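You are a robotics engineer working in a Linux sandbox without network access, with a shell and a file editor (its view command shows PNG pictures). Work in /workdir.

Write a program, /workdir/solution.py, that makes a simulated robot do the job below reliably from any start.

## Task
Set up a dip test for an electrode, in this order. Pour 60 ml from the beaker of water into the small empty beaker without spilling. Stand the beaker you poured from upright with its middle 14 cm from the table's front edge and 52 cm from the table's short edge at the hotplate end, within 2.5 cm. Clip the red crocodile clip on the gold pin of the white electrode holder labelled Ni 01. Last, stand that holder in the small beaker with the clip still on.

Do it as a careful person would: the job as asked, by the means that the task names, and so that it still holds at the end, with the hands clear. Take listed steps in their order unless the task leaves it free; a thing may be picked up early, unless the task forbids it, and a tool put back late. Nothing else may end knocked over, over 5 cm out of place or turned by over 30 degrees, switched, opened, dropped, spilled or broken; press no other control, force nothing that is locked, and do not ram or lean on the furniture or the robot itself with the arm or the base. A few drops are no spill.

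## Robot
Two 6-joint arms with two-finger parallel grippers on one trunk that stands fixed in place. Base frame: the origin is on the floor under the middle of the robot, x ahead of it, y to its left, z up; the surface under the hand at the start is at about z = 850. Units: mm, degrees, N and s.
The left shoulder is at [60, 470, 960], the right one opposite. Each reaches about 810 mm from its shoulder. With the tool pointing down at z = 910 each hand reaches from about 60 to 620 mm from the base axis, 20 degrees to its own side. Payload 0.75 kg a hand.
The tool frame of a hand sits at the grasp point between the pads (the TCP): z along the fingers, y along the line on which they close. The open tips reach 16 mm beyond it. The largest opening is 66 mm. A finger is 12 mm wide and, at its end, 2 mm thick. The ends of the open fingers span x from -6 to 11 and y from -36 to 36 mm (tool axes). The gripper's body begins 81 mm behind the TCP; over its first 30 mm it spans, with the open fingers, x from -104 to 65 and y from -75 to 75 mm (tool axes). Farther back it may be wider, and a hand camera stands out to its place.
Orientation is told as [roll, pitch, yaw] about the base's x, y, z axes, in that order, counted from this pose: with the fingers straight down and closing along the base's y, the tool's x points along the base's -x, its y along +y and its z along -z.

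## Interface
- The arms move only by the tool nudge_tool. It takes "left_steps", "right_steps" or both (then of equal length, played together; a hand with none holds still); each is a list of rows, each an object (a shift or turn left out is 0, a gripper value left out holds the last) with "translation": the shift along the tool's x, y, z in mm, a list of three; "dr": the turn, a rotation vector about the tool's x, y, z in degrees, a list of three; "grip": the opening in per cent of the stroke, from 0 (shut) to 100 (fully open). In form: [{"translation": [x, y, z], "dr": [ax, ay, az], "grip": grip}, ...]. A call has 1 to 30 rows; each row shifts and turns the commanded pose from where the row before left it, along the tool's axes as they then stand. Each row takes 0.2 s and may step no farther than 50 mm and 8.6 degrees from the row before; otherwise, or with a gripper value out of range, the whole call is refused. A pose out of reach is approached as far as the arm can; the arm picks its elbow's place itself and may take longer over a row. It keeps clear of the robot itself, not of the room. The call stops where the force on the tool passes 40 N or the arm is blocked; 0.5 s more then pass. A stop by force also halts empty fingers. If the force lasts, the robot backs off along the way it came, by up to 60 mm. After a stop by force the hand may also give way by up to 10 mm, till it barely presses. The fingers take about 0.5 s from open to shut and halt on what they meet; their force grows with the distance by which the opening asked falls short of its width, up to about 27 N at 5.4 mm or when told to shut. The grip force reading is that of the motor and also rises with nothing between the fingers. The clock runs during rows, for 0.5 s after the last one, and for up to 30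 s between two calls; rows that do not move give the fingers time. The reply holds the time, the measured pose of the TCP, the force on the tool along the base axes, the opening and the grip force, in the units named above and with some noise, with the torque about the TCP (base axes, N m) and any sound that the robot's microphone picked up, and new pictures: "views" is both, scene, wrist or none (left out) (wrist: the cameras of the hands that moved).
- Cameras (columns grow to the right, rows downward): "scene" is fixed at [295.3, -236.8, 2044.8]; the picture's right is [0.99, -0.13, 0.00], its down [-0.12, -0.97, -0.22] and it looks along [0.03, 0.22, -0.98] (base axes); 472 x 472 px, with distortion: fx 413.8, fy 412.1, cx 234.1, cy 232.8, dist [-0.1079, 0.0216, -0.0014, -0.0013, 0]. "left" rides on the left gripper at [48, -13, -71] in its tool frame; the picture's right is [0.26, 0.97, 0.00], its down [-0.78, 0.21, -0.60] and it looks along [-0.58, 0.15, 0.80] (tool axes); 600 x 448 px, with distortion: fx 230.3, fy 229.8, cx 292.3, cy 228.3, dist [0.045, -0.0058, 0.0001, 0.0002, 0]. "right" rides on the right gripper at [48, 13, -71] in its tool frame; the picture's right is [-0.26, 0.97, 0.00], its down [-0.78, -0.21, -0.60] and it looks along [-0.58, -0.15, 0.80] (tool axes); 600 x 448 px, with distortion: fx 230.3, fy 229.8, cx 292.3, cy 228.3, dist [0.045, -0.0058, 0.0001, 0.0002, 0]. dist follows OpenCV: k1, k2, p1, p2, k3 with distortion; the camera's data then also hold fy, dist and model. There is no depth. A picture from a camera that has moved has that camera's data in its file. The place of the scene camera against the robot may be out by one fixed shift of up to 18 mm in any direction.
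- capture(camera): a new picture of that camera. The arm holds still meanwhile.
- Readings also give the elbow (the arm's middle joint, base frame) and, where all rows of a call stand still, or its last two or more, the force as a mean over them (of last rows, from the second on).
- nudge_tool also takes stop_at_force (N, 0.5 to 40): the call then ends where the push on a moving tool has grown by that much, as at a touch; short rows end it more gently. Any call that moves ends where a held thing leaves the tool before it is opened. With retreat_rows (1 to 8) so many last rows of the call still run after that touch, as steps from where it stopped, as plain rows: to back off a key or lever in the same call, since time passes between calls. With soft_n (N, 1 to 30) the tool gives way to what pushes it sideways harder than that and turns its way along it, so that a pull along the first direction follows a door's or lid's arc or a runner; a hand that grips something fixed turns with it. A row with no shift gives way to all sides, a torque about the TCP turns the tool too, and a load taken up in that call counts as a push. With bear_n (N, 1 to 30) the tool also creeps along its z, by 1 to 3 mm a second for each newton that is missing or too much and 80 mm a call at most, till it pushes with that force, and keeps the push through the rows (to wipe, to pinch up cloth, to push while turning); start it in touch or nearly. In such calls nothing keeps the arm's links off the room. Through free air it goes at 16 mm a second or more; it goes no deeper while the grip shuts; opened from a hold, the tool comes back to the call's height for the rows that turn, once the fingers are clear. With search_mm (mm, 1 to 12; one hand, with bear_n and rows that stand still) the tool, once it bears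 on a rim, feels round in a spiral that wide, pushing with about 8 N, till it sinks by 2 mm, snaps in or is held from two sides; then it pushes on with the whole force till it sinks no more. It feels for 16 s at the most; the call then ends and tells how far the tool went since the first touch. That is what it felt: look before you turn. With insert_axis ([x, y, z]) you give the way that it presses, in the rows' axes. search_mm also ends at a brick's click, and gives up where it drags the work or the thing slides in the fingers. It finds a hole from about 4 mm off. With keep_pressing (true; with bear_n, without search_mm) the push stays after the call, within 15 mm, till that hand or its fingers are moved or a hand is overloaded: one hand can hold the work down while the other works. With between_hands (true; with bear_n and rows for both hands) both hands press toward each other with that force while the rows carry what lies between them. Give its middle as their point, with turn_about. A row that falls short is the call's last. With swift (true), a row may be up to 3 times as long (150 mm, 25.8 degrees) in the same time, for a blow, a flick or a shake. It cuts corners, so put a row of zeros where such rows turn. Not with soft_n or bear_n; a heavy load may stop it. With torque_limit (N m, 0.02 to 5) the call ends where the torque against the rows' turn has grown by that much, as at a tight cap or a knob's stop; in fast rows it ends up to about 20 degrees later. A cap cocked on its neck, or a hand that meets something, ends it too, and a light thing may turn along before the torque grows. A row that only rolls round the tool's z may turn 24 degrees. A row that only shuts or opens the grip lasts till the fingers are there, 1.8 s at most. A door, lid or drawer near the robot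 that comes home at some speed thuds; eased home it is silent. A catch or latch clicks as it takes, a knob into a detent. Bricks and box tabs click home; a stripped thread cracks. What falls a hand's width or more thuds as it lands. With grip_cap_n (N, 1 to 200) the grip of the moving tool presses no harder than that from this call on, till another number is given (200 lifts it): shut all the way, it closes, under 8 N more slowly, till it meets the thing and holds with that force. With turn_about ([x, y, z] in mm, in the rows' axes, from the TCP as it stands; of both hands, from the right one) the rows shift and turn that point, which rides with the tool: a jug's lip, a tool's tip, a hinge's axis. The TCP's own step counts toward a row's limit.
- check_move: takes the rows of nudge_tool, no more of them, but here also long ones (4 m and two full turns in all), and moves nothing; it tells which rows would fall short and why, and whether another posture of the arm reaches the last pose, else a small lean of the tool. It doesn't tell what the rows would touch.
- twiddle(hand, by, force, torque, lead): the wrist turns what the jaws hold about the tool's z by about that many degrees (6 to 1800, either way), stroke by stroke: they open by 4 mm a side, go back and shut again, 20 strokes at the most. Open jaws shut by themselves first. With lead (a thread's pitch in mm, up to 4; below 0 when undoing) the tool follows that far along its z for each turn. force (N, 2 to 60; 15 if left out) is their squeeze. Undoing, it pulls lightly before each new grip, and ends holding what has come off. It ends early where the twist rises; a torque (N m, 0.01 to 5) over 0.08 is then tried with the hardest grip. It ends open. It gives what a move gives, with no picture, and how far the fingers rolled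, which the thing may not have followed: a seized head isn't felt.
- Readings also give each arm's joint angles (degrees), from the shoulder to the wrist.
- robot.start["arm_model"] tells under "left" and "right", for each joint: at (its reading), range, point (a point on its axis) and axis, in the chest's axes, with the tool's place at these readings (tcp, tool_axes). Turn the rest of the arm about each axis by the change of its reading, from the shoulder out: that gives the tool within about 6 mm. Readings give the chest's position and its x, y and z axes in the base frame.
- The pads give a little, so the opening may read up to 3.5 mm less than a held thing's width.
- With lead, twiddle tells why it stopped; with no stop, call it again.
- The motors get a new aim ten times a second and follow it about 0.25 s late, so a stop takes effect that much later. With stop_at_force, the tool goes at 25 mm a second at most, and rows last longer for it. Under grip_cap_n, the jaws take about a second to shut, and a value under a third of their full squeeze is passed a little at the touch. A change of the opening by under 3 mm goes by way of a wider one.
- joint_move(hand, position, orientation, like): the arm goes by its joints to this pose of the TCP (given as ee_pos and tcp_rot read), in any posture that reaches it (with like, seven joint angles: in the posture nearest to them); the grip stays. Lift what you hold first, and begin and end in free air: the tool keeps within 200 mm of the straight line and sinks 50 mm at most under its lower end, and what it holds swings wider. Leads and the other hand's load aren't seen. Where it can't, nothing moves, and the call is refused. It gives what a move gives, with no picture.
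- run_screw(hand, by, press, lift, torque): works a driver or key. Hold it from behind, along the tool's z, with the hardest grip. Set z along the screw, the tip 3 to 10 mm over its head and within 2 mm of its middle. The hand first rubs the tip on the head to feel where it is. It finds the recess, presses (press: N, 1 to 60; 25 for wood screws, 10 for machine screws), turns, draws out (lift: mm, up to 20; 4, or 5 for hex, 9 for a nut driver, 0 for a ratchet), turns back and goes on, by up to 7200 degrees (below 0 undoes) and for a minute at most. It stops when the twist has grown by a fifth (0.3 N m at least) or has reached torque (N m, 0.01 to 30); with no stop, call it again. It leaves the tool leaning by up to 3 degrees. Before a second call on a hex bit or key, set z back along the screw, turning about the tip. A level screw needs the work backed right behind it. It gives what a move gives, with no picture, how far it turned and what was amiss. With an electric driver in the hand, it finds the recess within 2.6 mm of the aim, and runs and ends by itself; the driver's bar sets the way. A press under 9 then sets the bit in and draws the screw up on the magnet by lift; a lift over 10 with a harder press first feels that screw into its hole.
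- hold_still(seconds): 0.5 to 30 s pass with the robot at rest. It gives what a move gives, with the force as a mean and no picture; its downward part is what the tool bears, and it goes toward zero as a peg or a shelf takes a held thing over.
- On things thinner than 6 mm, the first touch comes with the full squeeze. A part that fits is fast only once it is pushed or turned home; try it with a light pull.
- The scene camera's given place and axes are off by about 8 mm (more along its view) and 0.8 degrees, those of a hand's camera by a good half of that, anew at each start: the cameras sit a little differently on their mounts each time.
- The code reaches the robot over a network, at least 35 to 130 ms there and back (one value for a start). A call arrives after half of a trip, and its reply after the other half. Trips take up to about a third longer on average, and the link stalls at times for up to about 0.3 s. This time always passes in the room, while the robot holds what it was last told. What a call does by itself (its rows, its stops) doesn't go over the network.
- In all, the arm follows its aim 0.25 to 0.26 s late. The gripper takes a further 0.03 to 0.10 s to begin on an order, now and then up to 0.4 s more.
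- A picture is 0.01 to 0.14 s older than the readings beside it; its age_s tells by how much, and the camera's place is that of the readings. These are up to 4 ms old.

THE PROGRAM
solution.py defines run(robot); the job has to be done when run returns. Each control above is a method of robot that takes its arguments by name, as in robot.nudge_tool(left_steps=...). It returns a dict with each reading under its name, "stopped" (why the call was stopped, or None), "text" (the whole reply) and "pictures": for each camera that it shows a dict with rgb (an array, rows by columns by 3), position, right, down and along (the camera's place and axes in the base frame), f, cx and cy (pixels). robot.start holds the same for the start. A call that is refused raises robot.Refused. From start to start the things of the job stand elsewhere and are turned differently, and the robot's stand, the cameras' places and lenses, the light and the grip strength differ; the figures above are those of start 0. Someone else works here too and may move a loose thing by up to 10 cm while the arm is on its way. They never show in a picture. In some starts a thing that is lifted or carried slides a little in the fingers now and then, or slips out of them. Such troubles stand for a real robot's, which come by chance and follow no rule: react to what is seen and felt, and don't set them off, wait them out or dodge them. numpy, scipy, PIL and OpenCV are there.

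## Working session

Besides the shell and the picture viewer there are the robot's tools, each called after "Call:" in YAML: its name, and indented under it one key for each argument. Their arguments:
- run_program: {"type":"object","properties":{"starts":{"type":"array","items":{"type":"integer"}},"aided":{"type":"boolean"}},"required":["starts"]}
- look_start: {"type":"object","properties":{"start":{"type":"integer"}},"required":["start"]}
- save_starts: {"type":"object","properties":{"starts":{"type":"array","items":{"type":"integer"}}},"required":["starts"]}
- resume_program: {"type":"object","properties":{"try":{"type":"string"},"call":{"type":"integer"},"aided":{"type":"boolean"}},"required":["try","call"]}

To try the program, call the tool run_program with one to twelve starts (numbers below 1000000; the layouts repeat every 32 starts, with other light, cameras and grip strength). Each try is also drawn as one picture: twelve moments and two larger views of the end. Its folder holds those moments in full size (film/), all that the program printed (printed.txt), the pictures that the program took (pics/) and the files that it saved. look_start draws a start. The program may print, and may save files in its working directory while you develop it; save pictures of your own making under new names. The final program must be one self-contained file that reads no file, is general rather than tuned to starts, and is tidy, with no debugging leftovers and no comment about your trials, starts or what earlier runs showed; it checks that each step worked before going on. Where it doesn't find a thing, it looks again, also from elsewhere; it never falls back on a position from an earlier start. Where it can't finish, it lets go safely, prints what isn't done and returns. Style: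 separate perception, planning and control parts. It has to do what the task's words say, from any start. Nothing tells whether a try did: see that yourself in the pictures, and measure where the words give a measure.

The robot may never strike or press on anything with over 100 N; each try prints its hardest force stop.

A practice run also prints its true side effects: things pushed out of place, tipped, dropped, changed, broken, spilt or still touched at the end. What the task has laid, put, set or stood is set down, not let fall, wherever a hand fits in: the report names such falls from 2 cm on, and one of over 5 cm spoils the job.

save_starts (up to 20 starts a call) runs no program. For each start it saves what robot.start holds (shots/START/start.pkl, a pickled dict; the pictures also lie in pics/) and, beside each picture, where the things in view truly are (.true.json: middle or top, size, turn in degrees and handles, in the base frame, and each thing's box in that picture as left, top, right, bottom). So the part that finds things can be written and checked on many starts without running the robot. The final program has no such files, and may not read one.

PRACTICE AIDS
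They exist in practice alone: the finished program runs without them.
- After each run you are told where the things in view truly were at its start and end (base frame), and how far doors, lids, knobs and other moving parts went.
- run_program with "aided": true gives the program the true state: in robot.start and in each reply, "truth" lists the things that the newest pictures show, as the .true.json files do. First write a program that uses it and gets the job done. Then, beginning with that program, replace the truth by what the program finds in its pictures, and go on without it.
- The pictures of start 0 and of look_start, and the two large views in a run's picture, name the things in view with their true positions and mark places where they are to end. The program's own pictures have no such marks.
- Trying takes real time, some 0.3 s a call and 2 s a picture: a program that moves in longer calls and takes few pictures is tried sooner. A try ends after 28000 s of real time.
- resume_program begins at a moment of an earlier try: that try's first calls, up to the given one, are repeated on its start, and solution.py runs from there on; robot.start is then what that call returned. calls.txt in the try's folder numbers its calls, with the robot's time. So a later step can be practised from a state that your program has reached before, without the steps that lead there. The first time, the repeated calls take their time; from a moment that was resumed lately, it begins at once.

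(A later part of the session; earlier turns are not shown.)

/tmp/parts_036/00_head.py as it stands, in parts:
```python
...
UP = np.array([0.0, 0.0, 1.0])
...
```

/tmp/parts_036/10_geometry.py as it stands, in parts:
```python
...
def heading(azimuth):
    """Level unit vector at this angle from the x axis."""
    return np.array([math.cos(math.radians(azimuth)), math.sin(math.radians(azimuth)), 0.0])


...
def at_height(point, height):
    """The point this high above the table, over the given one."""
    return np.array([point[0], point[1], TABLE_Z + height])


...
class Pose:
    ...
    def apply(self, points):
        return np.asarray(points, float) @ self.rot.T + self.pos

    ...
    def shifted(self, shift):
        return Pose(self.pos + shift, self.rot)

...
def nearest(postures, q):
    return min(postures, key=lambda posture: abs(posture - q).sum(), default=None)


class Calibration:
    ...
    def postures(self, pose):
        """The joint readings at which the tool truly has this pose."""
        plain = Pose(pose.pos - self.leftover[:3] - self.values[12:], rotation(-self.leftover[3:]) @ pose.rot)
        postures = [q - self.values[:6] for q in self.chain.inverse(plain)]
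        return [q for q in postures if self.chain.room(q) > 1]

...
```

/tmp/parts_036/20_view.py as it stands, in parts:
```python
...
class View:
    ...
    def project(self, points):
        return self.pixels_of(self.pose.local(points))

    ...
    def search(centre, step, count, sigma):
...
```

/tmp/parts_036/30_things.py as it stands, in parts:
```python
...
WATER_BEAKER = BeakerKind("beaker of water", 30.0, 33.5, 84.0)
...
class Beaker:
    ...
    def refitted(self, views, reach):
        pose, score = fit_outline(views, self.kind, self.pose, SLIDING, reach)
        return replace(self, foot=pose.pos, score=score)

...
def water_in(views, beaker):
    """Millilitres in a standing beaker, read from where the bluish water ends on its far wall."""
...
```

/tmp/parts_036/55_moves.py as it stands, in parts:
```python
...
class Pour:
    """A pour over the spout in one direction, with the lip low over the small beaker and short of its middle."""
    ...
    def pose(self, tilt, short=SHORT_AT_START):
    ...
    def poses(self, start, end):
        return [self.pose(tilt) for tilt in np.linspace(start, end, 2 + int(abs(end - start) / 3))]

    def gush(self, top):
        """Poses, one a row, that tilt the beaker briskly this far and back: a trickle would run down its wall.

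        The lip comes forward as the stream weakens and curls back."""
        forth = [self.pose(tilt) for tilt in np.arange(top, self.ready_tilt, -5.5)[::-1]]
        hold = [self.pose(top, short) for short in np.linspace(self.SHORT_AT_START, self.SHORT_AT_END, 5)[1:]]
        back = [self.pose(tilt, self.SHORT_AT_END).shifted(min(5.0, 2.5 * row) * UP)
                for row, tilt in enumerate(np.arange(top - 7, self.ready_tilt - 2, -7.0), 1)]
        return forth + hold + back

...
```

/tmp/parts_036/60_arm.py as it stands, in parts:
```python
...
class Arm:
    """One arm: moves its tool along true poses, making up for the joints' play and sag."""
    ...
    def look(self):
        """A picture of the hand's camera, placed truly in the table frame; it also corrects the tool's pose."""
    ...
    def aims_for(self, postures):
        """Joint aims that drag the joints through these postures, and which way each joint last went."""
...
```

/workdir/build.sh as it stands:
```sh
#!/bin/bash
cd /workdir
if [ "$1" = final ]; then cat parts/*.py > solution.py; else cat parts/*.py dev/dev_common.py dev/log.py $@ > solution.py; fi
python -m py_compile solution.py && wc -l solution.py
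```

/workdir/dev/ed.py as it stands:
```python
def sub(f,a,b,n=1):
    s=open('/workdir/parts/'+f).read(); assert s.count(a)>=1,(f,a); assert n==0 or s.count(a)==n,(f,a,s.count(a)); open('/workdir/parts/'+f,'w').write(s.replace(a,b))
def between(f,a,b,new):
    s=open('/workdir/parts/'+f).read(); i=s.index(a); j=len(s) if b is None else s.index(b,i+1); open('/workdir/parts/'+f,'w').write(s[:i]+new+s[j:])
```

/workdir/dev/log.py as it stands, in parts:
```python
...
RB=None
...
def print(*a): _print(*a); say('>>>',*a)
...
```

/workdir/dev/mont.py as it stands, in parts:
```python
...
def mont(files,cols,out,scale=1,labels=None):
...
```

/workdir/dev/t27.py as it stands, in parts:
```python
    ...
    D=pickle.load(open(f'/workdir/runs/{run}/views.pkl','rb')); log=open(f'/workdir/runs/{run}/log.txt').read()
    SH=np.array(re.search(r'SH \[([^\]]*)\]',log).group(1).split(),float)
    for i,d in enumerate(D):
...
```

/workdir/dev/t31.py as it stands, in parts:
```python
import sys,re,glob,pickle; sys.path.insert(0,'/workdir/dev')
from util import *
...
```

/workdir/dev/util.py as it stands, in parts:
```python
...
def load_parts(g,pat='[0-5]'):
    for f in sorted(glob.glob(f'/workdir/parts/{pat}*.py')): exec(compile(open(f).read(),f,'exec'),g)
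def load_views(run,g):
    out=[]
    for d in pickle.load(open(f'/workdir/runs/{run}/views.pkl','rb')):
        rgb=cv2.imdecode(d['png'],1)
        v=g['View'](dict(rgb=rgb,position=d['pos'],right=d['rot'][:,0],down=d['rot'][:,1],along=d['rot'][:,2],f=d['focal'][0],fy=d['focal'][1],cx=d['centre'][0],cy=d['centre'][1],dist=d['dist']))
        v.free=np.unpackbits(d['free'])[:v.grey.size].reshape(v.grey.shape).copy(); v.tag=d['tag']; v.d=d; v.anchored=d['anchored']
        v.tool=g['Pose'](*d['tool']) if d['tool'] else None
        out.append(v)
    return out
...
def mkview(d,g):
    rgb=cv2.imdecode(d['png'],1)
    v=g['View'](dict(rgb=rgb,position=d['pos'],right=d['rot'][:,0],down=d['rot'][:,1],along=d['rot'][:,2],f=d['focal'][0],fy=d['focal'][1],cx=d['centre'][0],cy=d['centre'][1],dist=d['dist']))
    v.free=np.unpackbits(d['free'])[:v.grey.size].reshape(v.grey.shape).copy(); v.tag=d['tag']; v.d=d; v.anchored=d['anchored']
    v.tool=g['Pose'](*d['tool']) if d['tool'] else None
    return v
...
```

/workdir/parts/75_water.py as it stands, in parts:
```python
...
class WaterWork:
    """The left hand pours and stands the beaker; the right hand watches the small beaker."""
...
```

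View /workdir/runs/036_start222/film.png

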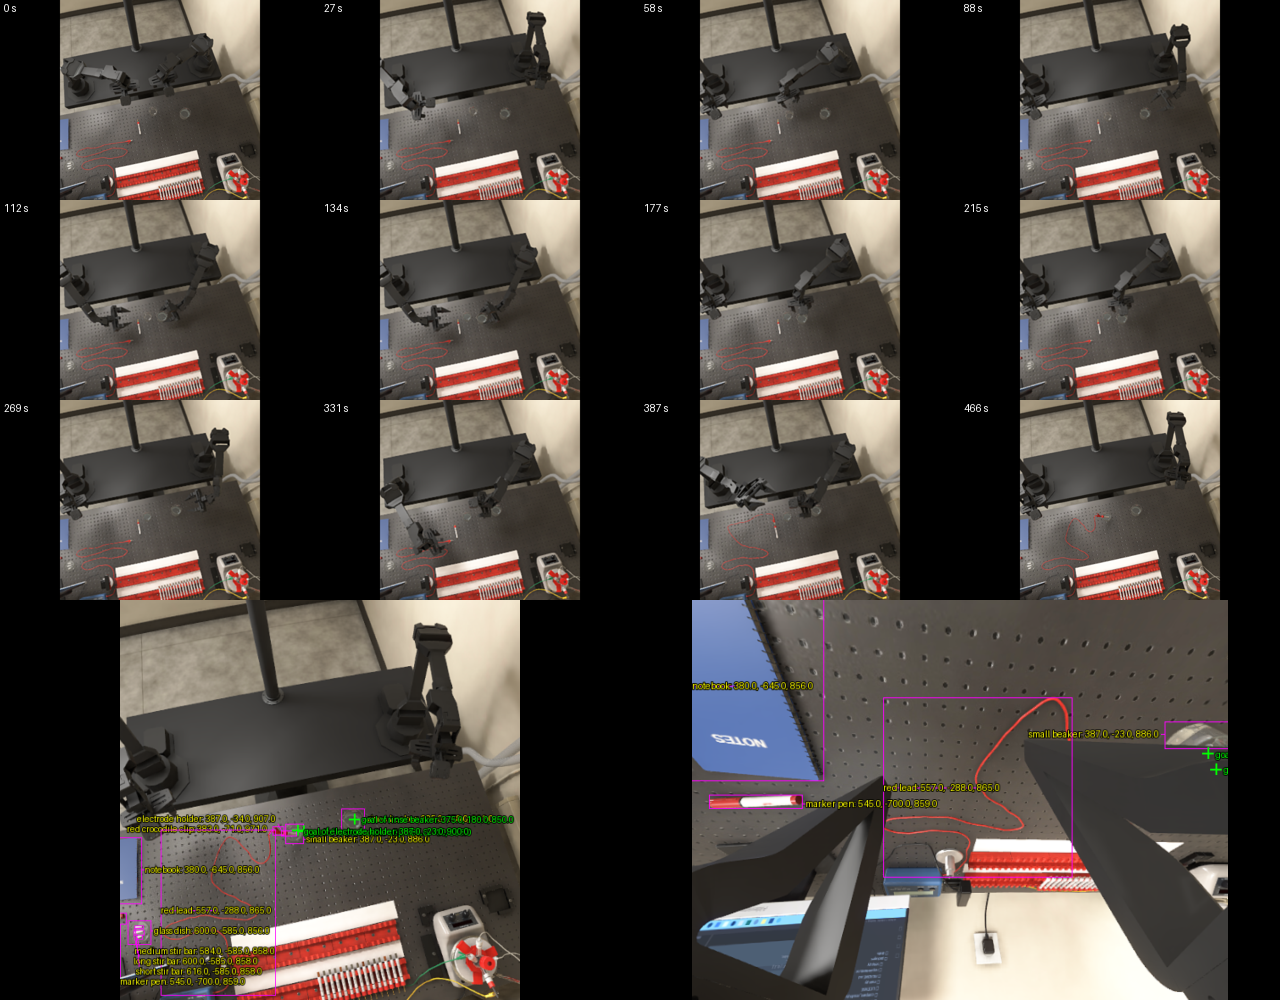

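```bash
cd /workdir && grep "small_stays" runs/036_start222/log.txt | cut -c1-170 | head; echo; grep -h "level_near/check_small" runs/03[46]*/log.txt | awk '{print $7}' | sort -n | tr '\n' ' '; echo; grep -h "tip/check_small" runs/03[46]*/log.txt | awk '{print $7}' | sort -n | tr '\n' ' '; python - <<'EOF'
import sys; sys.path.insert(0,'dev')
from util import *
g={}; load_parts(g); V=load_views('036_start222',g)
ims=[]
for i in (33,35):
    v=V[i]; t=np.array(v.d['truth']['small beaker']['centre'])+[-12.5,-11.8,0]; c=v.project(t).astype(int); print(v.tag,c)
    ims.append(cv2.resize(v.rgb[c[1]-70:c[1]+60,c[0]-65:c[0]+65,::-1],None,fx=4,fy=4,interpolation=cv2.INTER_CUBIC))
cv2.imwrite('view/a.png',np.hstack(ims))
EOF
```

```text
[45]   refit pick_up/check_small/small_stays v20 holes 187 0.46 by [-0.2  1.3] err [ 0.3  0.7 -0.5] tilt 0.0/0 az -144/-142.0
[61]   refit carry_to_pour/watched_small/small_stays v26 holes 186 0.46 by [-0.2  1.4] err [ 0.3  0.8 -0.5] tilt 0.0/0 az -144/-142.0
[63]   refit carry_to_pour/watched_small/small_stays v27 holes 164 0.41 by [-0.3  1.2] err [ 0.2  0.6 -0.5] tilt 0.0/0 az -144/-142.0
[72]   refit tip/check_small/small_stays v32 holes 160 0.42 by [-0.3  1.2] err [ 0.2  0.7 -0.5] tilt 0.0/0 az -144/-142.0
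[75]   refit level_near/check_small/small_stays v34 holes 164 0.46 by [-1.6 -3.4] err [ 0.9  1.  -0.5] tilt 0.0/0 az -144/-142.0
[77]   refit clear_hands/put_down/small_stays v35 holes 164 0.46 by [ 0.2 -0.1] err [ 1.   0.9 -0.5] tilt 0.0/0 az -144/-142.0
[127]   refit pick_up/check_small/small_stays v51 holes 103 0.41 by [-0.1 -0.3] err [ 0.6  0.1 -0.5] tilt 0.0/0 az -142/-142.0
[175]   refit clip_on/watched_small/small_stays v62 holes 142 0.24 by [ 0.7 -1.6] err [ 1.4 -1.3 -0.5] tilt 0.0/0 az -142/-142.0
[178]   refit pick_up/check_small/small_stays v63 holes 139 0.23 by [ 1.3 -1.5] err [ 2.  -1.1 -0.5] tilt 0.0/0 az -142/-142.0
[208]   refit clip_on/watched_small/small_stays v70 holes 136 0.24 by [ 1.3 -0.9] err [ 2.  -0.6 -0.5] tilt 0.0/0 az -142/-142.0

0.43 0.44 0.45 0.45 0.46 0.46 0.46 0.46 0.46 0.46 0.46 0.46 0.46 0.46 0.47 0.49 0.49 0.49 0.50 0.51 0.51 0.51 0.52 0.52 0.52 
0.41 0.41 0.41 0.42 0.42 0.42 0.42 0.43 0.44 0.44 0.44 0.44 0.46 0.47 0.47 0.47 0.47 0.49 0.49 0.50 0.50 0.50 0.50 0.50 0.50 r:pour/tip/level_near [297 175]
r:attempt/clear_hands/put_down [297 174]
```

View /workdir/view/a.png

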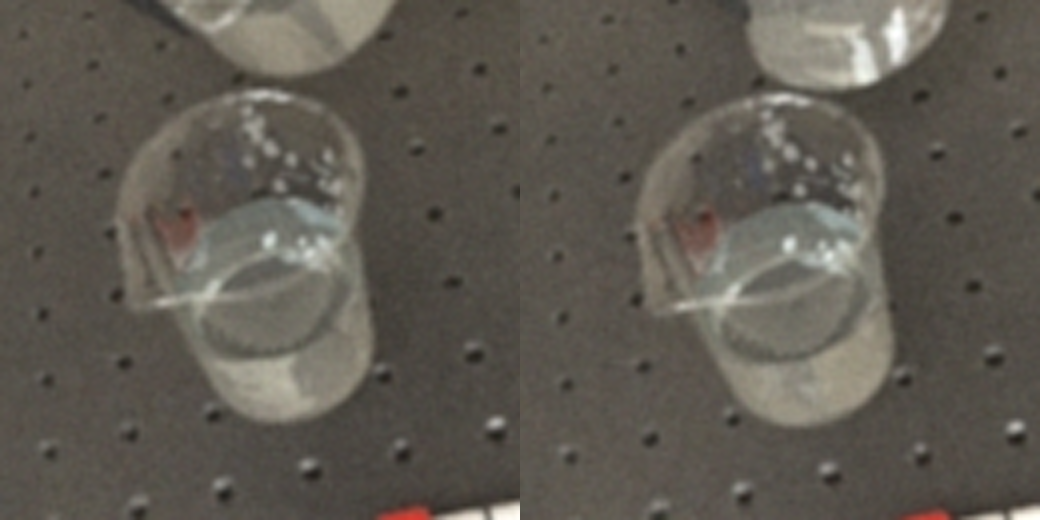

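```bash
cd /workdir && grep -H "tip/check_small\|level_near/check_small" runs/03[46]*/log.txt | sed 's/runs.//; s/.log.txt//' | awk '{k=$1; sub(/:.*/,"",k); s=$0; sub(/.* by /,"",s); sub(/ err.*/,"",s); a[k]=a[k]" "s} END{for(k in a) print k,a[k]}' | sort; python - <<'EOF'
import pickle,numpy as np
R=pickle.load(open('/workdir/runs/036_start222/rec.pkl','rb'))
for i in range(68,77):
    c,d=R[i]; t={x['name']:(x['centre'],x['tilt'],x['yaw']) for x in d.get('truth') or [] if x['name'] in('rinse beaker','small beaker')}
    print(i,c,d.get('t'),d.get('left_ee_pos'),d.get('left_tcp_rot'),d.get('left_grip_width'),t)
EOF
grep -n "SLID" runs/036_start222/log.txt
```

```text
034_start109  [-0.8  1.7] [-0.6  1.2]
034_start127  [-0.3  1.1] [-0.   0.7]
034_start138  [-0.   0.7] [0.1 0.3]
034_start152  [-0.1  0.9] [-0.1 -0.3]
034_start164  [-0.3  0.8] [-0.1 -0.6] [-0.4 -0.7] [-0.1 -0.9]
034_start171  [-0.4 -1. ] [0.  0.5]
034_start177  [-0.1  0.7] [-0.4  0.1]
034_start180  [-0.6  1.4] [-0.5 -0.1]
034_start182  [-0.4  1. ] [-0.1 -0.3]
034_start186  [0.1 0.4] [0.3 1. ]
034_start189  [0.2 1.5] [ 1.7 -2.5]
034_start190  [-0.1  1.1] [-0.   0.6]
036_start208  [-0.4  1. ] [0.9 0.8]
036_start212  [-0.2  0.4] [-0.1 -0.4]
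036_start213  [-0.1  1.4] [ 0.1 -0.3]
036_start214  [-0.4 -0.8] [-0.1 -0.9]
036_start215  [-0.1  1.2] [-0.2  0.9]
036_start216  [-0.3  1. ] [-0.1  0.8]
036_start217  [-0.2  1.4] [-0.2  0.3]
036_start218  [0.3 1.2] [0.2 1. ]
036_start219  [-0.5  1. ] [-0.8  1.3]
036_start220  [0.2 1.3] [0.2 1.1]
036_start221  [-0.7  1.6] [-0.1 -0.5]
036_start222  [-0.3  1.2] [-1.6 -3.4]
68 capture None None None None {'rinse beaker': ([406.0, 45.0, 928.0], 27, -106.0), 'small beaker': ([389.0, -18.0, 886.0], 0, -142.0)}
69 capture None None None None {'rinse beaker': ([406.0, 45.0, 928.0], 28, -106.0), 'small beaker': ([389.0, -18.0, 886.0], 0, -142.0)}
70 nudge_tool 119.2 [402.8, 43.5, 926.1] [22.6, -30.8, -96.9] 59.7 {'rinse beaker': ([406.0, 45.0, 929.0], 28, -106.0), 'small beaker': ([389.0, -18.0, 886.0], 0, -142.0)}
71 nudge_tool 119.9 [403.7, 41.8, 926.0] [22.5, -30.7, -96.9] 59.7 {'rinse beaker': ([407.0, 43.0, 929.0], 28, -106.0), 'small beaker': ([389.0, -18.0, 886.0], 0, -142.0)}
72 capture None None None None {'rinse beaker': ([407.0, 43.0, 929.0], 28, -106.0), 'small beaker': ([389.0, -18.0, 886.0], 0, -142.0)}
73 nudge_tool 123.5 [403.4, 35.2, 942.9] [23.0, -26.4, -96.7] 59.4 {'rinse beaker': ([406.0, 36.0, 945.0], 32, -106.0), 'small beaker': ([387.0, -23.0, 886.0], 0, -142.0)}
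74 capture None None None None {'rinse beaker': ([406.0, 36.0, 945.0], 32, -106.0), 'small beaker': ([387.0, -23.0, 886.0], 0, -142.0)}
75 capture None None None None {'rinse beaker': ([406.0, 36.0, 945.0], 32, -106.0), 'small beaker': ([387.0, -23.0, 886.0], 0, -142.0)}
76 nudge_tool 126.5 [411.0, 69.3, 910.9] [14.7, -57.0, -91.2] 59.4 {'rinse beaker': ([418.0, 72.0, 918.0], 1, -105.0), 'small beaker': ([387.0, -23.0, 886.0], 0, -142.0)}
```

```bash
cd /workdir && cat dev/e17.py | head -40; sed -n 70,75p runs/036_start222/calls.txt; grep -n "plan_pour\|hold " runs/034_start189/log.txt | cut -c1-150 | head -8;  grep "tip/check_small\|level_near/check_small" runs/034_start189/log.txt | cut -c1-120
```

```text
class Done(BaseException): pass
DATA=[]
_send=Arm.send
def send(self,commands,grip=None):
    _send(self,commands,grip)
    DATA.append((self.side,self.reply['t'],len(commands),nearest(self.chain.inverse(self.command),self.q),self.q.copy(),self.play.copy()))
Arm.send=send
def push_on(self):
    arm=self.arm
    low = replace(touching(self.space()), hand=hand_points(CLIP_OPENING - 8))
    holder=self.bench.things[HOLDER].pose.shifted(np.array([0,-22.,0]))
    ready = before_pin(holder, arm.held, PIN_GAP + 4)
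    arm.swing(required(low_way(low, arm.q, ready.shifted(8 * UP), 14.0), "take the clip to the pin"), speed=60, turn_speed=25)
    at=lambda d:before_pin(holder,arm.held,-d)
    def err(): return holder.local((arm.pose@arm.held).pos)-[PIN_TIP,0,0]
    def show(name,E): _print(name,' '.join('%.0f:%.1f,%.1f'%tuple(e) for e in E))
    def jtrace(pose):
        aims,pushed=arm.aims_for([nearest(arm.calibration.postures(pose),arm.q)]); arm.jump(aims[0]); arm.learn_play(pushed)
        DATA.append((arm.side,arm.reply['t'],0,arm.aim.copy(),arm.q.copy(),arm.play.copy()))
    for rep in range(3):
        arm.move(at(-16),speed=25); E=[err()]
        for d in np.arange(-13,9,3): jtrace(at(d)); E.append(err())
        show('J',E)
    arm.move(at(-16),speed=25); E=[err()]
    for d in np.arange(-12,1,4):
        arm.trace([at(d)]); E.append(err())
        for k in range(3): arm.send([arm.command]); E.append(err())
    show('Z',E)
    pickle.dump(DATA,open('data.pkl','wb'))
    raise Done
ElectrodeWork.push_on=push_on
WaterWork.pour=WaterWork.stand=lambda self:None
_run2=run
def run(robot):
    try: _run2(robot)
    except Done: pass
70 119.2 s nudge_tool
71 119.9 s nudge_tool
72 120.0 s capture
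73 123.5 s nudge_tool
74 123.6 s capture
75 123.8 s capture
27:[49] plan_pour 1.7s [('dir', -60, 'hold', np.float64(38.0), 0)]
33:[65]   hold pour/carry_to_pour/check_hold v28 holes [40, 165] 0.34 err [-1.4  0.4 -0.6] tilt 0.5/0 az -52/-49.0 
35:[66] plan_pour_from_hand 0.1s [('dir', -60, 'hold', np.float64(38.0), 0)]
37:[70]   hold tip/follow_hold/check_hold v32 holes [38, 173] 0.35 err [-1.2  1.2 -0. ] tilt 0.6/1 az -59/-57.0 
38:[74]   hold tip/follow_hold/check_hold v34 holes [39, 173] 0.34 err [0.2 1.4 0.4] tilt 27.5/28 az -60/-58.0 
85:[186]   hold attempt/dip/carry_to_beaker v67 holes [25, 169] 0.25 err [-0.7 -0.4 -0. ] tilt 16.3/16 az 82/175.0 
[77]   refit tip/check_small/small_stays v35 holes 177 0.44 by [0.2 1.5] err [ 0.7  1.9 -0.5] tilt 0.0/0 az 154/155.0
[80]   refit level_near/check_small/small_stays v37 holes 174 0.46 by [ 1.7 -2.5] err [ 0.2 -0.1 -0.5] tilt 0.0/0 az 154
```

```bash
cd /workdir && cat > dev/e18.py <<'EOF'
class Done(BaseException): pass
REPLAY=('036_start222',72)
_gush=Pour.gush; _trace=Arm.trace; G=[]
def gush(self,top):
    r=_gush(self,top); G[:]=[r,self]; return r
Pour.gush=gush
def trace(arm,poses):
    if not G or poses is not G[0]: return _trace(arm,poses)
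    pour=G[1]; ahead=heading(pour.direction)
    def lip(p):
        b=p@pour.held; l=b.apply(WATER_BEAKER.lip)-pour.small.top
        return 'tilt %.1f short %.1f over %.1f'%(math.degrees(math.acos(b.rot[2,2])),-l@ahead,l[2])
    _print('now',lip(arm.pose),'q',arm.q,'aim',arm.aim,'play',arm.play.T)
    qs=[arm.q]
    for p in poses: qs.append(nearest(arm.calibration.postures(p),qs[-1]))
    for p,q,a in zip(poses,qs[1:],arm.aims_for(qs[1:])[0]): _print(lip(p),q,a-q)
    n=len(poses)-4
    for part in (poses[:n-4],poses[n-4:n],poses[n:]):
        _trace(arm,part); _print(len(part),lip(arm.pose),'small',RB.truth['small beaker']['centre'],RB.truth['small beaker']['tilt'],RB.truth['rinse beaker']['centre'],RB.truth['rinse beaker']['tilt'])
    raise Done
Arm.trace=trace
_run2=run
def run(robot):
    try: _run2(robot)
    except Done: pass
EOF
./build.sh dev/e18.py
```

```text
2389 solution.py
```

Call:
resume_program:
  try: "036_start222"
  call: 72
  aided: true

```text
start 222: the program ran to its end; ended at 149 s after 3 calls; force stops 0; side effects: rinse beaker is still touched; picture: runs/037_start222/film.png
truly, at the start (base frame, mm): rinse beaker middle [420.0, 230.0, 892.0], turned -105.0 degrees; small beaker middle [358.0, 25.0, 886.0], turned -140.0 degrees; optical table front edge top [375.0, 80.0, 850.0], turned -90.0 degrees; red crocodile clip middle [521.0, -171.0, 855.0], turned 0.0 degrees; electrode holder middle [441.0, -90.0, 856.0], turned -90.0 degrees
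truly, at the end (base frame, mm): rinse beaker middle [406.0, 38.0, 944.0], turned -106.0 degrees; small beaker middle [388.0, -21.0, 886.0], turned -141.0 degrees; optical table front edge top [375.0, 80.0, 850.0], turned -90.0 degrees; red crocodile clip middle [521.0, -171.0, 855.0], turned 0.0 degrees; electrode holder middle [441.0, -90.0, 856.0], turned -90.0 degrees; paper strip middle [698.0, -18.0, 850.0], its own corners [[668.0, 254.0, 850.0], [669.0, -290.0, 850.0], [727.0, -290.0, 850.0], [726.0, 254.0, 850.0]], 100% lying open; red lead middle [595.0, -362.0, 852.0]; webcam middle [739.0, -348.0, 909.0], turned -90.0 degrees; paper strip middle [821.0, -30.0, 850.0], its own corners [[795.0, 242.0, 850.0], [794.0, -302.0, 850.0], [848.0, -302.0, 850.0], [849.0, 242.0, 850.0]], 100% lying open
truly, parts that move: heat knob turns from 0 (shut) to 280 (open) degrees: 0 at the start, 0 to 0 on the way, 0 at the end; stirring speed knob turns from 0 (shut) to 280 (open) degrees: 0 at the start, 0 to 0 on the way, 0 at the end; potentiostat power button slides from 0 (shut) to 2 (open) mm: -0 at the start, -0 to -0 on the way, -0 at the end
------ live from here
now tilt 27.9 short 12.1 over 26.5 q [ 49.4  20.5  96.3  11.4  26.5 -49.8] aim [ 49.6  20.1  95.4  11.9  26.1 -50.1] play [[-0.2  0.4  0.2 -0.7  0.3  0.1]
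 [ 0.2  2.5  1.  -0.3  0.3  0.2]]
tilt 32.4 short 8.5 over 27.7 [ 51.   21.   93.1   1.9  31.3 -41.8] [ 0.2 -0.4 -1.   0.3 -0.3 -0.1]
tilt 37.9 short 8.5 over 22.0 [ 52.6  22.   90.2  -6.1  36.4 -36.3] [ 0.2 -0.4 -1.   0.3 -0.3 -0.1]
tilt 43.4 short 8.5 over 18.8 [ 54.2  23.3  86.8 -12.4  42.3 -32.8] [ 0.2 -0.4 -1.   0.3 -0.3 -0.1]
tilt 48.9 short 8.5 over 12.7 [ 55.8  25.1  83.4 -17.5  47.9 -30.4] [ 0.2 -0.4 -1.   0.3 -0.3 -0.1]
tilt 54.4 short 8.5 over 10.7 [ 57.3  27.   79.4 -21.6  54.3 -29.3] [ 0.2 -0.4 -1.   0.3 -0.3 -0.1]
tilt 59.9 short 8.5 over 8.6 [ 58.9  29.2  75.  -25.3  60.6 -29.1] [ 0.2 -0.4 -1.   0.3 -0.3 -0.1]
tilt 59.9 short 7.4 over 8.6 [ 59.   29.3  74.8 -25.3  60.8 -29. ] [ 0.2 -0.4 -1.   0.3 -0.3 -0.1]
tilt 59.9 short 6.3 over 8.6 [ 59.1  29.5  74.5 -25.3  60.9 -29. ] [ 0.2 -0.4 -1.   0.3 -0.3 -0.2]
tilt 59.9 short 5.1 over 11.8 [ 59.2  29.5  73.9 -25.2  61.5 -29.1] [ 0.2 -0.4 -1.   0.2 -0.3  0. ]
tilt 59.9 short 4.0 over 12.0 [ 59.3  29.6  73.6 -25.2  61.7 -29.1] [ 0.2 -0.4 -1.   0.1 -0.3 -0. ]
tilt 52.9 short 4.0 over 17.9 [ 57.3  26.6  78.8 -20.4  54.1 -29.7] [-0.2 -2.5 -0.2  0.7 -0.3 -0.2]
tilt 45.9 short 4.0 over 24.3 [ 55.3  24.1  83.6 -14.7  46.6 -31.5] [-0.2 -2.5 -0.2  0.7 -0.3 -0.2]
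tilt 38.9 short 4.0 over 32.0 [ 53.3  22.   87.8  -7.5  39.5 -35.2] [-0.2 -2.5 -0.2  0.7 -0.3 -0.2]
tilt 31.9 short 4.0 over 41.1 [ 51.4  20.4  91.5   2.   33.2 -41.3] [-0.2 -2.5 -0.2  0.7 -0.3 -0.2]
6 tilt 59.3 short 6.2 over 7.5 small [389.0, -18.0, 886.0] 0 [405.0, 40.0, 939.0] 60
4 tilt 59.9 short 3.4 over 11.4 small [389.0, -18.0, 886.0] 0 [405.0, 38.0, 944.0] 60
4 tilt 32.6 short 4.9 over 37.8 small [388.0, -21.0, 886.0] 0 [406.0, 38.0, 944.0] 32
calls 75 views 33
```

```bash
cd /workdir && python - <<'EOF'
import sys; sys.path.insert(0,'/workdir/dev')
from ed import *
between('55_moves.py','        The lip comes forward as the stream','        back = [','''        The lip comes forward as the stream weakens and curls back. A slight ease takes up the joints' play for the way back."""
        forth = [self.pose(tilt) for tilt in np.arange(top, self.ready_tilt, -5.5)[::-1]]
        hold = [self.pose(top, short) for short in np.linspace(self.SHORT_AT_START, self.SHORT_AT_END, 5)[1:-1]]
        ease = self.pose(top - 1, self.SHORT_AT_END).shifted(1.5 * UP)
''')
sub('55_moves.py','return forth + hold + back','return [*forth, *hold, ease, *back]')
EOF
cat > dev/e19.py <<'EOF'
class Done(BaseException): pass
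REPLAY=('036_start222',72)
def level_near(self,expected):
    b=RB.truth['small beaker']['centre']
    views=[self.watcher.look(),self.watcher.look()]; small=self.pouring.small.refitted(views,5.0)
    _print('small',RB.truth['small beaker']['centre'],'level %.1f'%water_in(views,small))
    raise Done
WaterWork.level_near=level_near
_run2=run
def run(robot):
    try: _run2(robot)
    except Done: pass
EOF
./build.sh dev/e19.py
```

```text
2377 solution.py
```

Call:
resume_program:
  try: "036_start222"
  call: 72
  aided: true

```text
start 222: the program ran to its end; ended at 148 s after 3 calls; force stops 0; side effects: rinse beaker is still touched; picture: runs/038_start222/film.png
truly, at the start (base frame, mm): rinse beaker middle [420.0, 230.0, 892.0], turned -105.0 degrees; small beaker middle [358.0, 25.0, 886.0], turned -140.0 degrees; optical table front edge top [375.0, 80.0, 850.0], turned -90.0 degrees; red crocodile clip middle [521.0, -171.0, 855.0], turned 0.0 degrees; electrode holder middle [441.0, -90.0, 856.0], turned -90.0 degrees
truly, at the end (base frame, mm): rinse beaker middle [406.0, 36.0, 945.0], turned -106.0 degrees; small beaker middle [389.0, -18.0, 886.0], turned -142.0 degrees; optical table front edge top [375.0, 80.0, 850.0], turned -90.0 degrees; red crocodile clip middle [521.0, -171.0, 855.0], turned 0.0 degrees; electrode holder middle [441.0, -90.0, 856.0], turned -90.0 degrees; paper strip middle [698.0, -18.0, 850.0], its own corners [[668.0, 254.0, 850.0], [669.0, -290.0, 850.0], [727.0, -290.0, 850.0], [726.0, 254.0, 850.0]], 100% lying open; red lead middle [595.0, -362.0, 852.0]; webcam middle [739.0, -348.0, 909.0], turned -90.0 degrees; paper strip middle [821.0, -30.0, 850.0], its own corners [[795.0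, 242.0, 850.0], [794.0, -302.0, 850.0], [848.0, -302.0, 850.0], [849.0, 242.0, 850.0]], 100% lying open
------ live from here
small [389.0, -18.0, 886.0] level 61.1
calls 75 views 35
```

```bash
cd /workdir && sed -i "s/REPLAY=.*/REPLAY=('034_start189',77)/" dev/e19.py && ./build.sh dev/e19.py && sed -n 76,79p runs/034_start189/calls.txt && python - <<'EOF'
import pickle
R=pickle.load(open('/workdir/runs/034_start189/rec.pkl','rb'))
for i in (77,78,80): print([(x['centre']) for x in R[i][1].get('truth') or [] if x['name']=='small beaker'])
EOF
```

```text
2377 solution.py
76 139.5 s nudge_tool
77 139.5 s capture
78 143.3 s nudge_tool
79 143.4 s capture
[[403.0, 94.0, 886.0]]
[[405.0, 92.0, 886.0]]
[[405.0, 92.0, 886.0]]
```

Call:
resume_program:
  try: "034_start189"
  call: 77
  aided: true

```text
start 189: the program ran to its end; ended at 170 s after 3 calls; force stops 0; side effects: spilled 5 ml or g; rinse beaker is still touched; something was spilt; picture: runs/039_start189/film.png
truly, at the start (base frame, mm): rinse beaker middle [494.0, 177.0, 892.0], turned -49.0 degrees; small beaker middle [449.0, 68.0, 886.0], turned 153.0 degrees; optical table front edge top [375.0, 80.0, 850.0], turned -90.0 degrees; red crocodile clip middle [521.0, -171.0, 855.0], turned 0.0 degrees; electrode holder middle [441.0, -90.0, 856.0], turned -90.0 degrees
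truly, at the end (base frame, mm): rinse beaker middle [376.0, 145.0, 945.0], turned -58.0 degrees; small beaker middle [403.0, 94.0, 886.0], turned 155.0 degrees; optical table front edge top [375.0, 80.0, 850.0], turned -90.0 degrees; red crocodile clip middle [521.0, -171.0, 855.0], turned 0.0 degrees; electrode holder middle [441.0, -90.0, 856.0], turned -90.0 degrees; paper strip middle [698.0, -18.0, 850.0], its own corners [[669.0, 254.0, 850.0], [668.0, -291.0, 850.0], [726.0, -291.0, 850.0], [727.0, 254.0, 850.0]], 100% lying open; red lead middle [595.0, -362.0, 852.0]
truly, parts that move: heat knob turns from 0 (shut) to 280 (open) degrees: 0 at the start, 0 to 0 on the way, 0 at the end; stirring speed knob turns from 0 (shut) to 280 (open) degrees: 0 at the start, 0 to 0 on the way, 0 at the end
Could not pour 60 ml into the small beaker: the small beaker didn't stay in its place.
------ live from here
small [403.0, 94.0, 886.0] level 56.9
calls 80 views 38
```

```bash
cd /workdir && python - <<'EOF'
import pickle
for r in ('034_start189','039_start189'):
  R=pickle.load(open(f'/workdir/runs/{r}/rec.pkl','rb'))
  for i in (76,78): print(r,i,R[i][1].get('t'),R[i][1].get('left_ee_pos'),[(x['centre'],x['tilt']) for x in R[i][1].get('truth') or [] if 'beaker' in x['name']])
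EOF
cat > dev/e20.py <<'EOF'
def gush(self, top):
    forth = [self.pose(tilt) for tilt in np.arange(top, self.ready_tilt, -5.5)[::-1]]
    hold = [self.pose(top, short) for short in np.linspace(self.SHORT_AT_START, self.SHORT_AT_END, 5)[1:]]
    back = [self.pose(tilt, self.SHORT_AT_END).shifted(min(5.0, 2.5 * row) * UP)
            for row, tilt in enumerate(np.arange(top - 7, self.ready_tilt - 2, -7.0), 1)]
    return forth + hold + back
Pour.gush=gush
EOF
./build.sh dev/e19.py dev/e20.py; python - <<'EOF'
import cv2,glob,numpy as np
f=sorted(glob.glob('/workdir/runs/039_start189/pics/*right.png'))[-1]; im=cv2.imread(f); print(f)
cv2.imwrite('/workdir/view/a.png',cv2.resize(im[60:260,190:410],None,fx=4,fy=4,interpolation=cv2.INTER_CUBIC))
EOF
```

```text
034_start189 76 139.5 [367.4, 150.0, 925.1] [([371.0, 151.0, 927.0], 28), ([403.0, 94.0, 886.0], 0)]
034_start189 78 143.3 [372.5, 144.3, 943.1] [([375.0, 144.0, 945.0], 32), ([405.0, 92.0, 886.0], 0)]
039_start189 76 139.5 [367.4, 150.0, 925.1] [([371.0, 151.0, 927.0], 28), ([403.0, 94.0, 886.0], 0)]
039_start189 78 169.4 [372.8, 144.6, 943.5] [([376.0, 145.0, 945.0], 32), ([403.0, 94.0, 886.0], 0)]
2384 solution.py
/workdir/runs/039_start189/pics/100_right.png
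```

Call:
resume_program:
  try: "034_start189"
  call: 77
  aided: true

```text
start 189: the program ran to its end; ended at 169 s after 3 calls; force stops 0; side effects: rinse beaker is still touched; picture: runs/040_start189/film.png
truly, at the start (base frame, mm): rinse beaker middle [494.0, 177.0, 892.0], turned -49.0 degrees; small beaker middle [449.0, 68.0, 886.0], turned 153.0 degrees; optical table front edge top [375.0, 80.0, 850.0], turned -90.0 degrees; red crocodile clip middle [521.0, -171.0, 855.0], turned 0.0 degrees; electrode holder middle [441.0, -90.0, 856.0], turned -90.0 degrees
truly, at the end (base frame, mm): rinse beaker middle [376.0, 144.0, 945.0], turned -57.0 degrees; small beaker middle [405.0, 92.0, 886.0], turned 155.0 degrees; optical table front edge top [375.0, 80.0, 850.0], turned -90.0 degrees; red crocodile clip middle [521.0, -171.0, 855.0], turned 0.0 degrees; electrode holder middle [441.0, -90.0, 856.0], turned -90.0 degrees; paper strip middle [698.0, -18.0, 850.0], its own corners [[669.0, 254.0, 850.0], [668.0, -291.0, 850.0], [726.0, -291.0, 850.0], [727.0, 254.0, 850.0]], 100% lying open; red lead middle [595.0, -362.0, 852.0]
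Could not pour 60 ml into the small beaker: the small beaker didn't stay in its place.
------ live from here
small [405.0, 92.0, 886.0] level 58.1
calls 80 views 38
```

View /workdir/view/a.png

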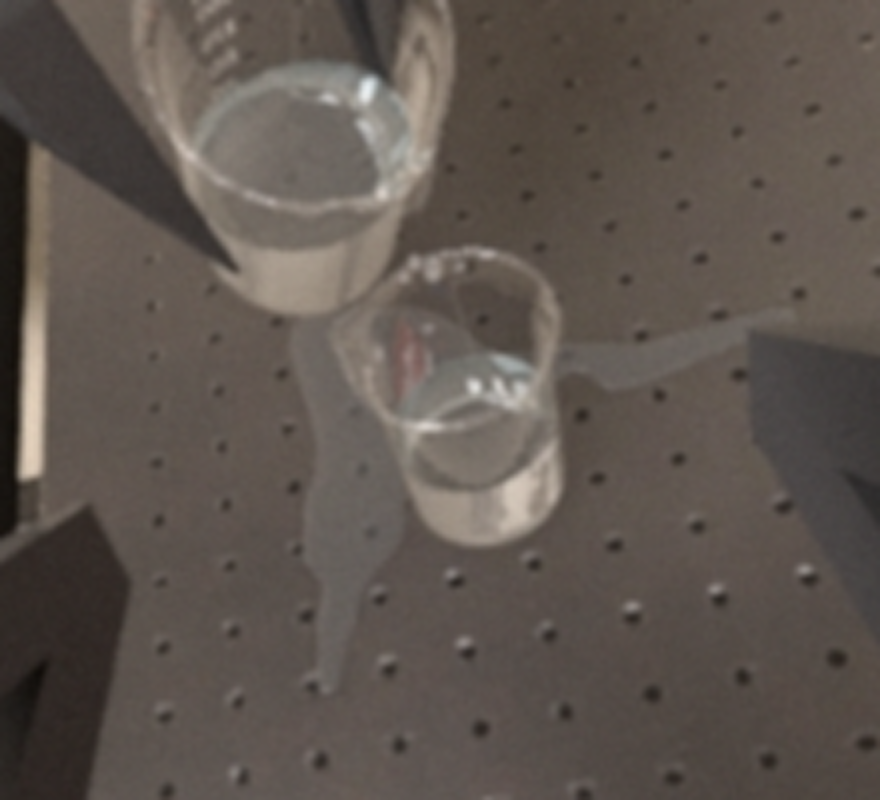

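```bash
cd /workdir && cp /tmp/parts_036/55_moves.py /tmp/m_old.py && diff /tmp/m_old.py parts/55_moves.py; cp /tmp/m_old.py parts/55_moves.py; cat dev/pud2.py | head -40
```

```text
124c124
<         The lip comes forward as the stream weakens and curls back."""
---
>         The lip comes forward as the stream weakens and curls back. A slight ease takes up the joints' play for the way back."""
126c126,127
<         hold = [self.pose(top, short) for short in np.linspace(self.SHORT_AT_START, self.SHORT_AT_END, 5)[1:]]
---
>         hold = [self.pose(top, short) for short in np.linspace(self.SHORT_AT_START, self.SHORT_AT_END, 5)[1:-1]]
>         ease = self.pose(top - 1, self.SHORT_AT_END).shifted(1.5 * UP)
129c130
<         return forth + hold + back
---
>         return [*forth, *hold, ease, *back]
import sys,re; sys.path.insert(0,'/workdir/dev')
from util import *; from mont import mont
load_parts(globals())
ims=[];names=[]
for run in sys.argv[1:]:
    V=load_views(run,globals())
    v=V[-1]; ims.append(v.rgb[40:300,130:470,::-1].copy()); names.append(f'{run}')
mont(ims,4,'/workdir/view/a.png',1.2,names)
```

```bash
cd /workdir && cat > dev/pud3.py <<'EOF'
import sys,re; sys.path.insert(0,'/workdir/dev')
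from util import *; from mont import mont
load_parts(globals())
ims=[];names=[]
for f in sorted(sum([glob.glob('runs/%s*/views.pkl'%p) for p in sys.argv[1:]],[])):
    D=pickle.load(open(f,'rb')); k=[i for i,d in enumerate(D) if 'level_near' in d['tag']]
    if not k: continue
    v=mkview(D[k[-1]],globals()); L=open(f.replace('views.pkl','log.txt')).read()
    sh=np.array(re.search(r'SH \[([^\]]*)\]',L).group(1).split(),float)
    c=v.project(at_height(np.array(v.d['truth']['small beaker']['centre'])+sh,10)).astype(int)
    im=v.rgb[max(0,c[1]-75):c[1]+40,c[0]-60:c[0]+60,::-1]; im=np.clip(im*(95/np.median(im)),0,255).astype(np.uint8)
    ims.append(cv2.resize(im,(240,230),interpolation=cv2.INTER_CUBIC)); names.append(f.split('/')[1][-3:]+' '+re.findall(r"'dir', (\S+),",L)[-1])
mont(ims,6,'/workdir/view/a.png',1,names)
EOF
python dev/pud3.py 034 036
```

```text
(no output)
```

View /workdir/view/a.png

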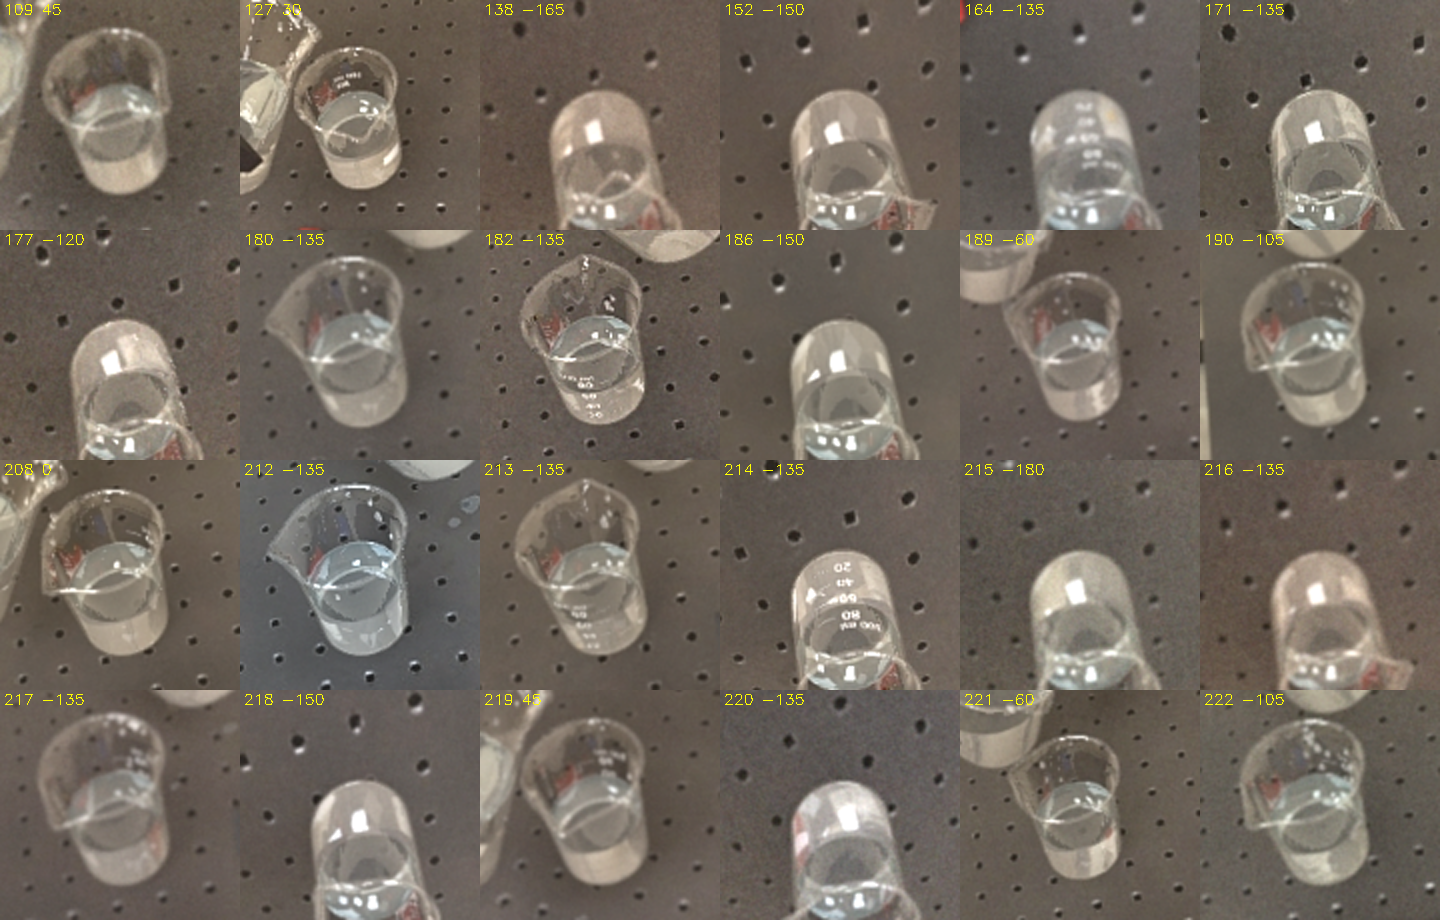

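```bash
cd /workdir && cat > dev/mkgush.sh <<'EOF'
#!/bin/bash
# run holdrows dtop dshort dz
cat > /workdir/dev/e20.py <<E
REPLAY=$1
def gush(self, top):
    top+=$3; off=$5*UP-$4*heading(self.direction)
    forth = [self.pose(tilt) for tilt in np.arange(top, self.ready_tilt, -5.5)[::-1]]
    hold = [self.pose(top, short) for short in np.linspace(self.SHORT_AT_START, self.SHORT_AT_END, $2+1)[1:]]
    back = [self.pose(tilt, self.SHORT_AT_END).shifted(min(5.0, 2.5 * row) * UP)
            for row, tilt in enumerate(np.arange(top - 7, self.ready_tilt - 2, -7.0), 1)]
    return [p.shifted(off) for p in forth + hold + back]
Pour.gush=gush
E
cd /workdir; ./build.sh dev/e19.py dev/e20.py
EOF
chmod +x dev/mkgush.sh; dev/mkgush.sh "('034_start189',77)" 5 0 0 0
```

```text
2385 solution.py
```

Call:
resume_program:
  try: "034_start189"
  call: 77
  aided: true

```text
start 189: the program ran to its end; ended at 167 s after 3 calls; force stops 0; side effects: rinse beaker is still touched; picture: runs/041_start189/film.png
truly, at the start (base frame, mm): rinse beaker middle [494.0, 177.0, 892.0], turned -49.0 degrees; small beaker middle [449.0, 68.0, 886.0], turned 153.0 degrees; optical table front edge top [375.0, 80.0, 850.0], turned -90.0 degrees; red crocodile clip middle [521.0, -171.0, 855.0], turned 0.0 degrees; electrode holder middle [441.0, -90.0, 856.0], turned -90.0 degrees
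truly, at the end (base frame, mm): rinse beaker middle [375.0, 145.0, 945.0], turned -57.0 degrees; small beaker middle [405.0, 92.0, 886.0], turned 155.0 degrees; optical table front edge top [375.0, 80.0, 850.0], turned -90.0 degrees; red crocodile clip middle [521.0, -171.0, 855.0], turned 0.0 degrees; electrode holder middle [441.0, -90.0, 856.0], turned -90.0 degrees; paper strip middle [698.0, -18.0, 850.0], its own corners [[669.0, 254.0, 850.0], [668.0, -291.0, 850.0], [726.0, -291.0, 850.0], [727.0, 254.0, 850.0]], 100% lying open; red lead middle [595.0, -362.0, 852.0]
Could not pour 60 ml into the small beaker: the small beaker didn't stay in its place.
------ live from here
small [405.0, 92.0, 886.0] level 62.6
calls 80 views 38
```

```bash
cd /workdir && dev/mkgush.sh "('034_start189',77)" 4 0 3 2
```

```text
2385 solution.py
```

Call:
resume_program:
  try: "034_start189"
  call: 77
  aided: true

```text
start 189: the program ran to its end; ended at 164 s after 3 calls; force stops 0; side effects: rinse beaker is still touched; picture: runs/042_start189/film.png
truly, at the start (base frame, mm): rinse beaker middle [494.0, 177.0, 892.0], turned -49.0 degrees; small beaker middle [449.0, 68.0, 886.0], turned 153.0 degrees; optical table front edge top [375.0, 80.0, 850.0], turned -90.0 degrees; red crocodile clip middle [521.0, -171.0, 855.0], turned 0.0 degrees; electrode holder middle [441.0, -90.0, 856.0], turned -90.0 degrees
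truly, at the end (base frame, mm): rinse beaker middle [374.0, 146.0, 947.0], turned -57.0 degrees; small beaker middle [403.0, 94.0, 886.0], turned 155.0 degrees; optical table front edge top [375.0, 80.0, 850.0], turned -90.0 degrees; red crocodile clip middle [521.0, -171.0, 855.0], turned 0.0 degrees; electrode holder middle [441.0, -90.0, 856.0], turned -90.0 degrees; paper strip middle [698.0, -18.0, 850.0], its own corners [[669.0, 254.0, 850.0], [668.0, -291.0, 850.0], [726.0, -291.0, 850.0], [727.0, 254.0, 850.0]], 100% lying open; red lead middle [595.0, -362.0, 852.0]
Could not pour 60 ml into the small beaker: the small beaker didn't stay in its place.
------ live from here
small [403.0, 94.0, 886.0] level 61.0
calls 80 views 38
```

```bash
cd /workdir && cat > dev/pud4.py <<'EOF'
import sys; sys.path.insert(0,'/workdir/dev')
from util import *; from mont import mont
ims=[];names=[]
for r in sys.argv[1:]:
    for run in sorted(glob.glob('runs/%s*'%r)):
        f=sorted(glob.glob(run+'/pics/*right.png'))[-1]; ims.append(cv2.imread(f)[90:260,200:410]); names.append(run[5:])
mont(ims,4,'/workdir/view/a.png',1.7,names)
EOF
python dev/pud4.py 039 040 041 042
```

```text
(no output)
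```

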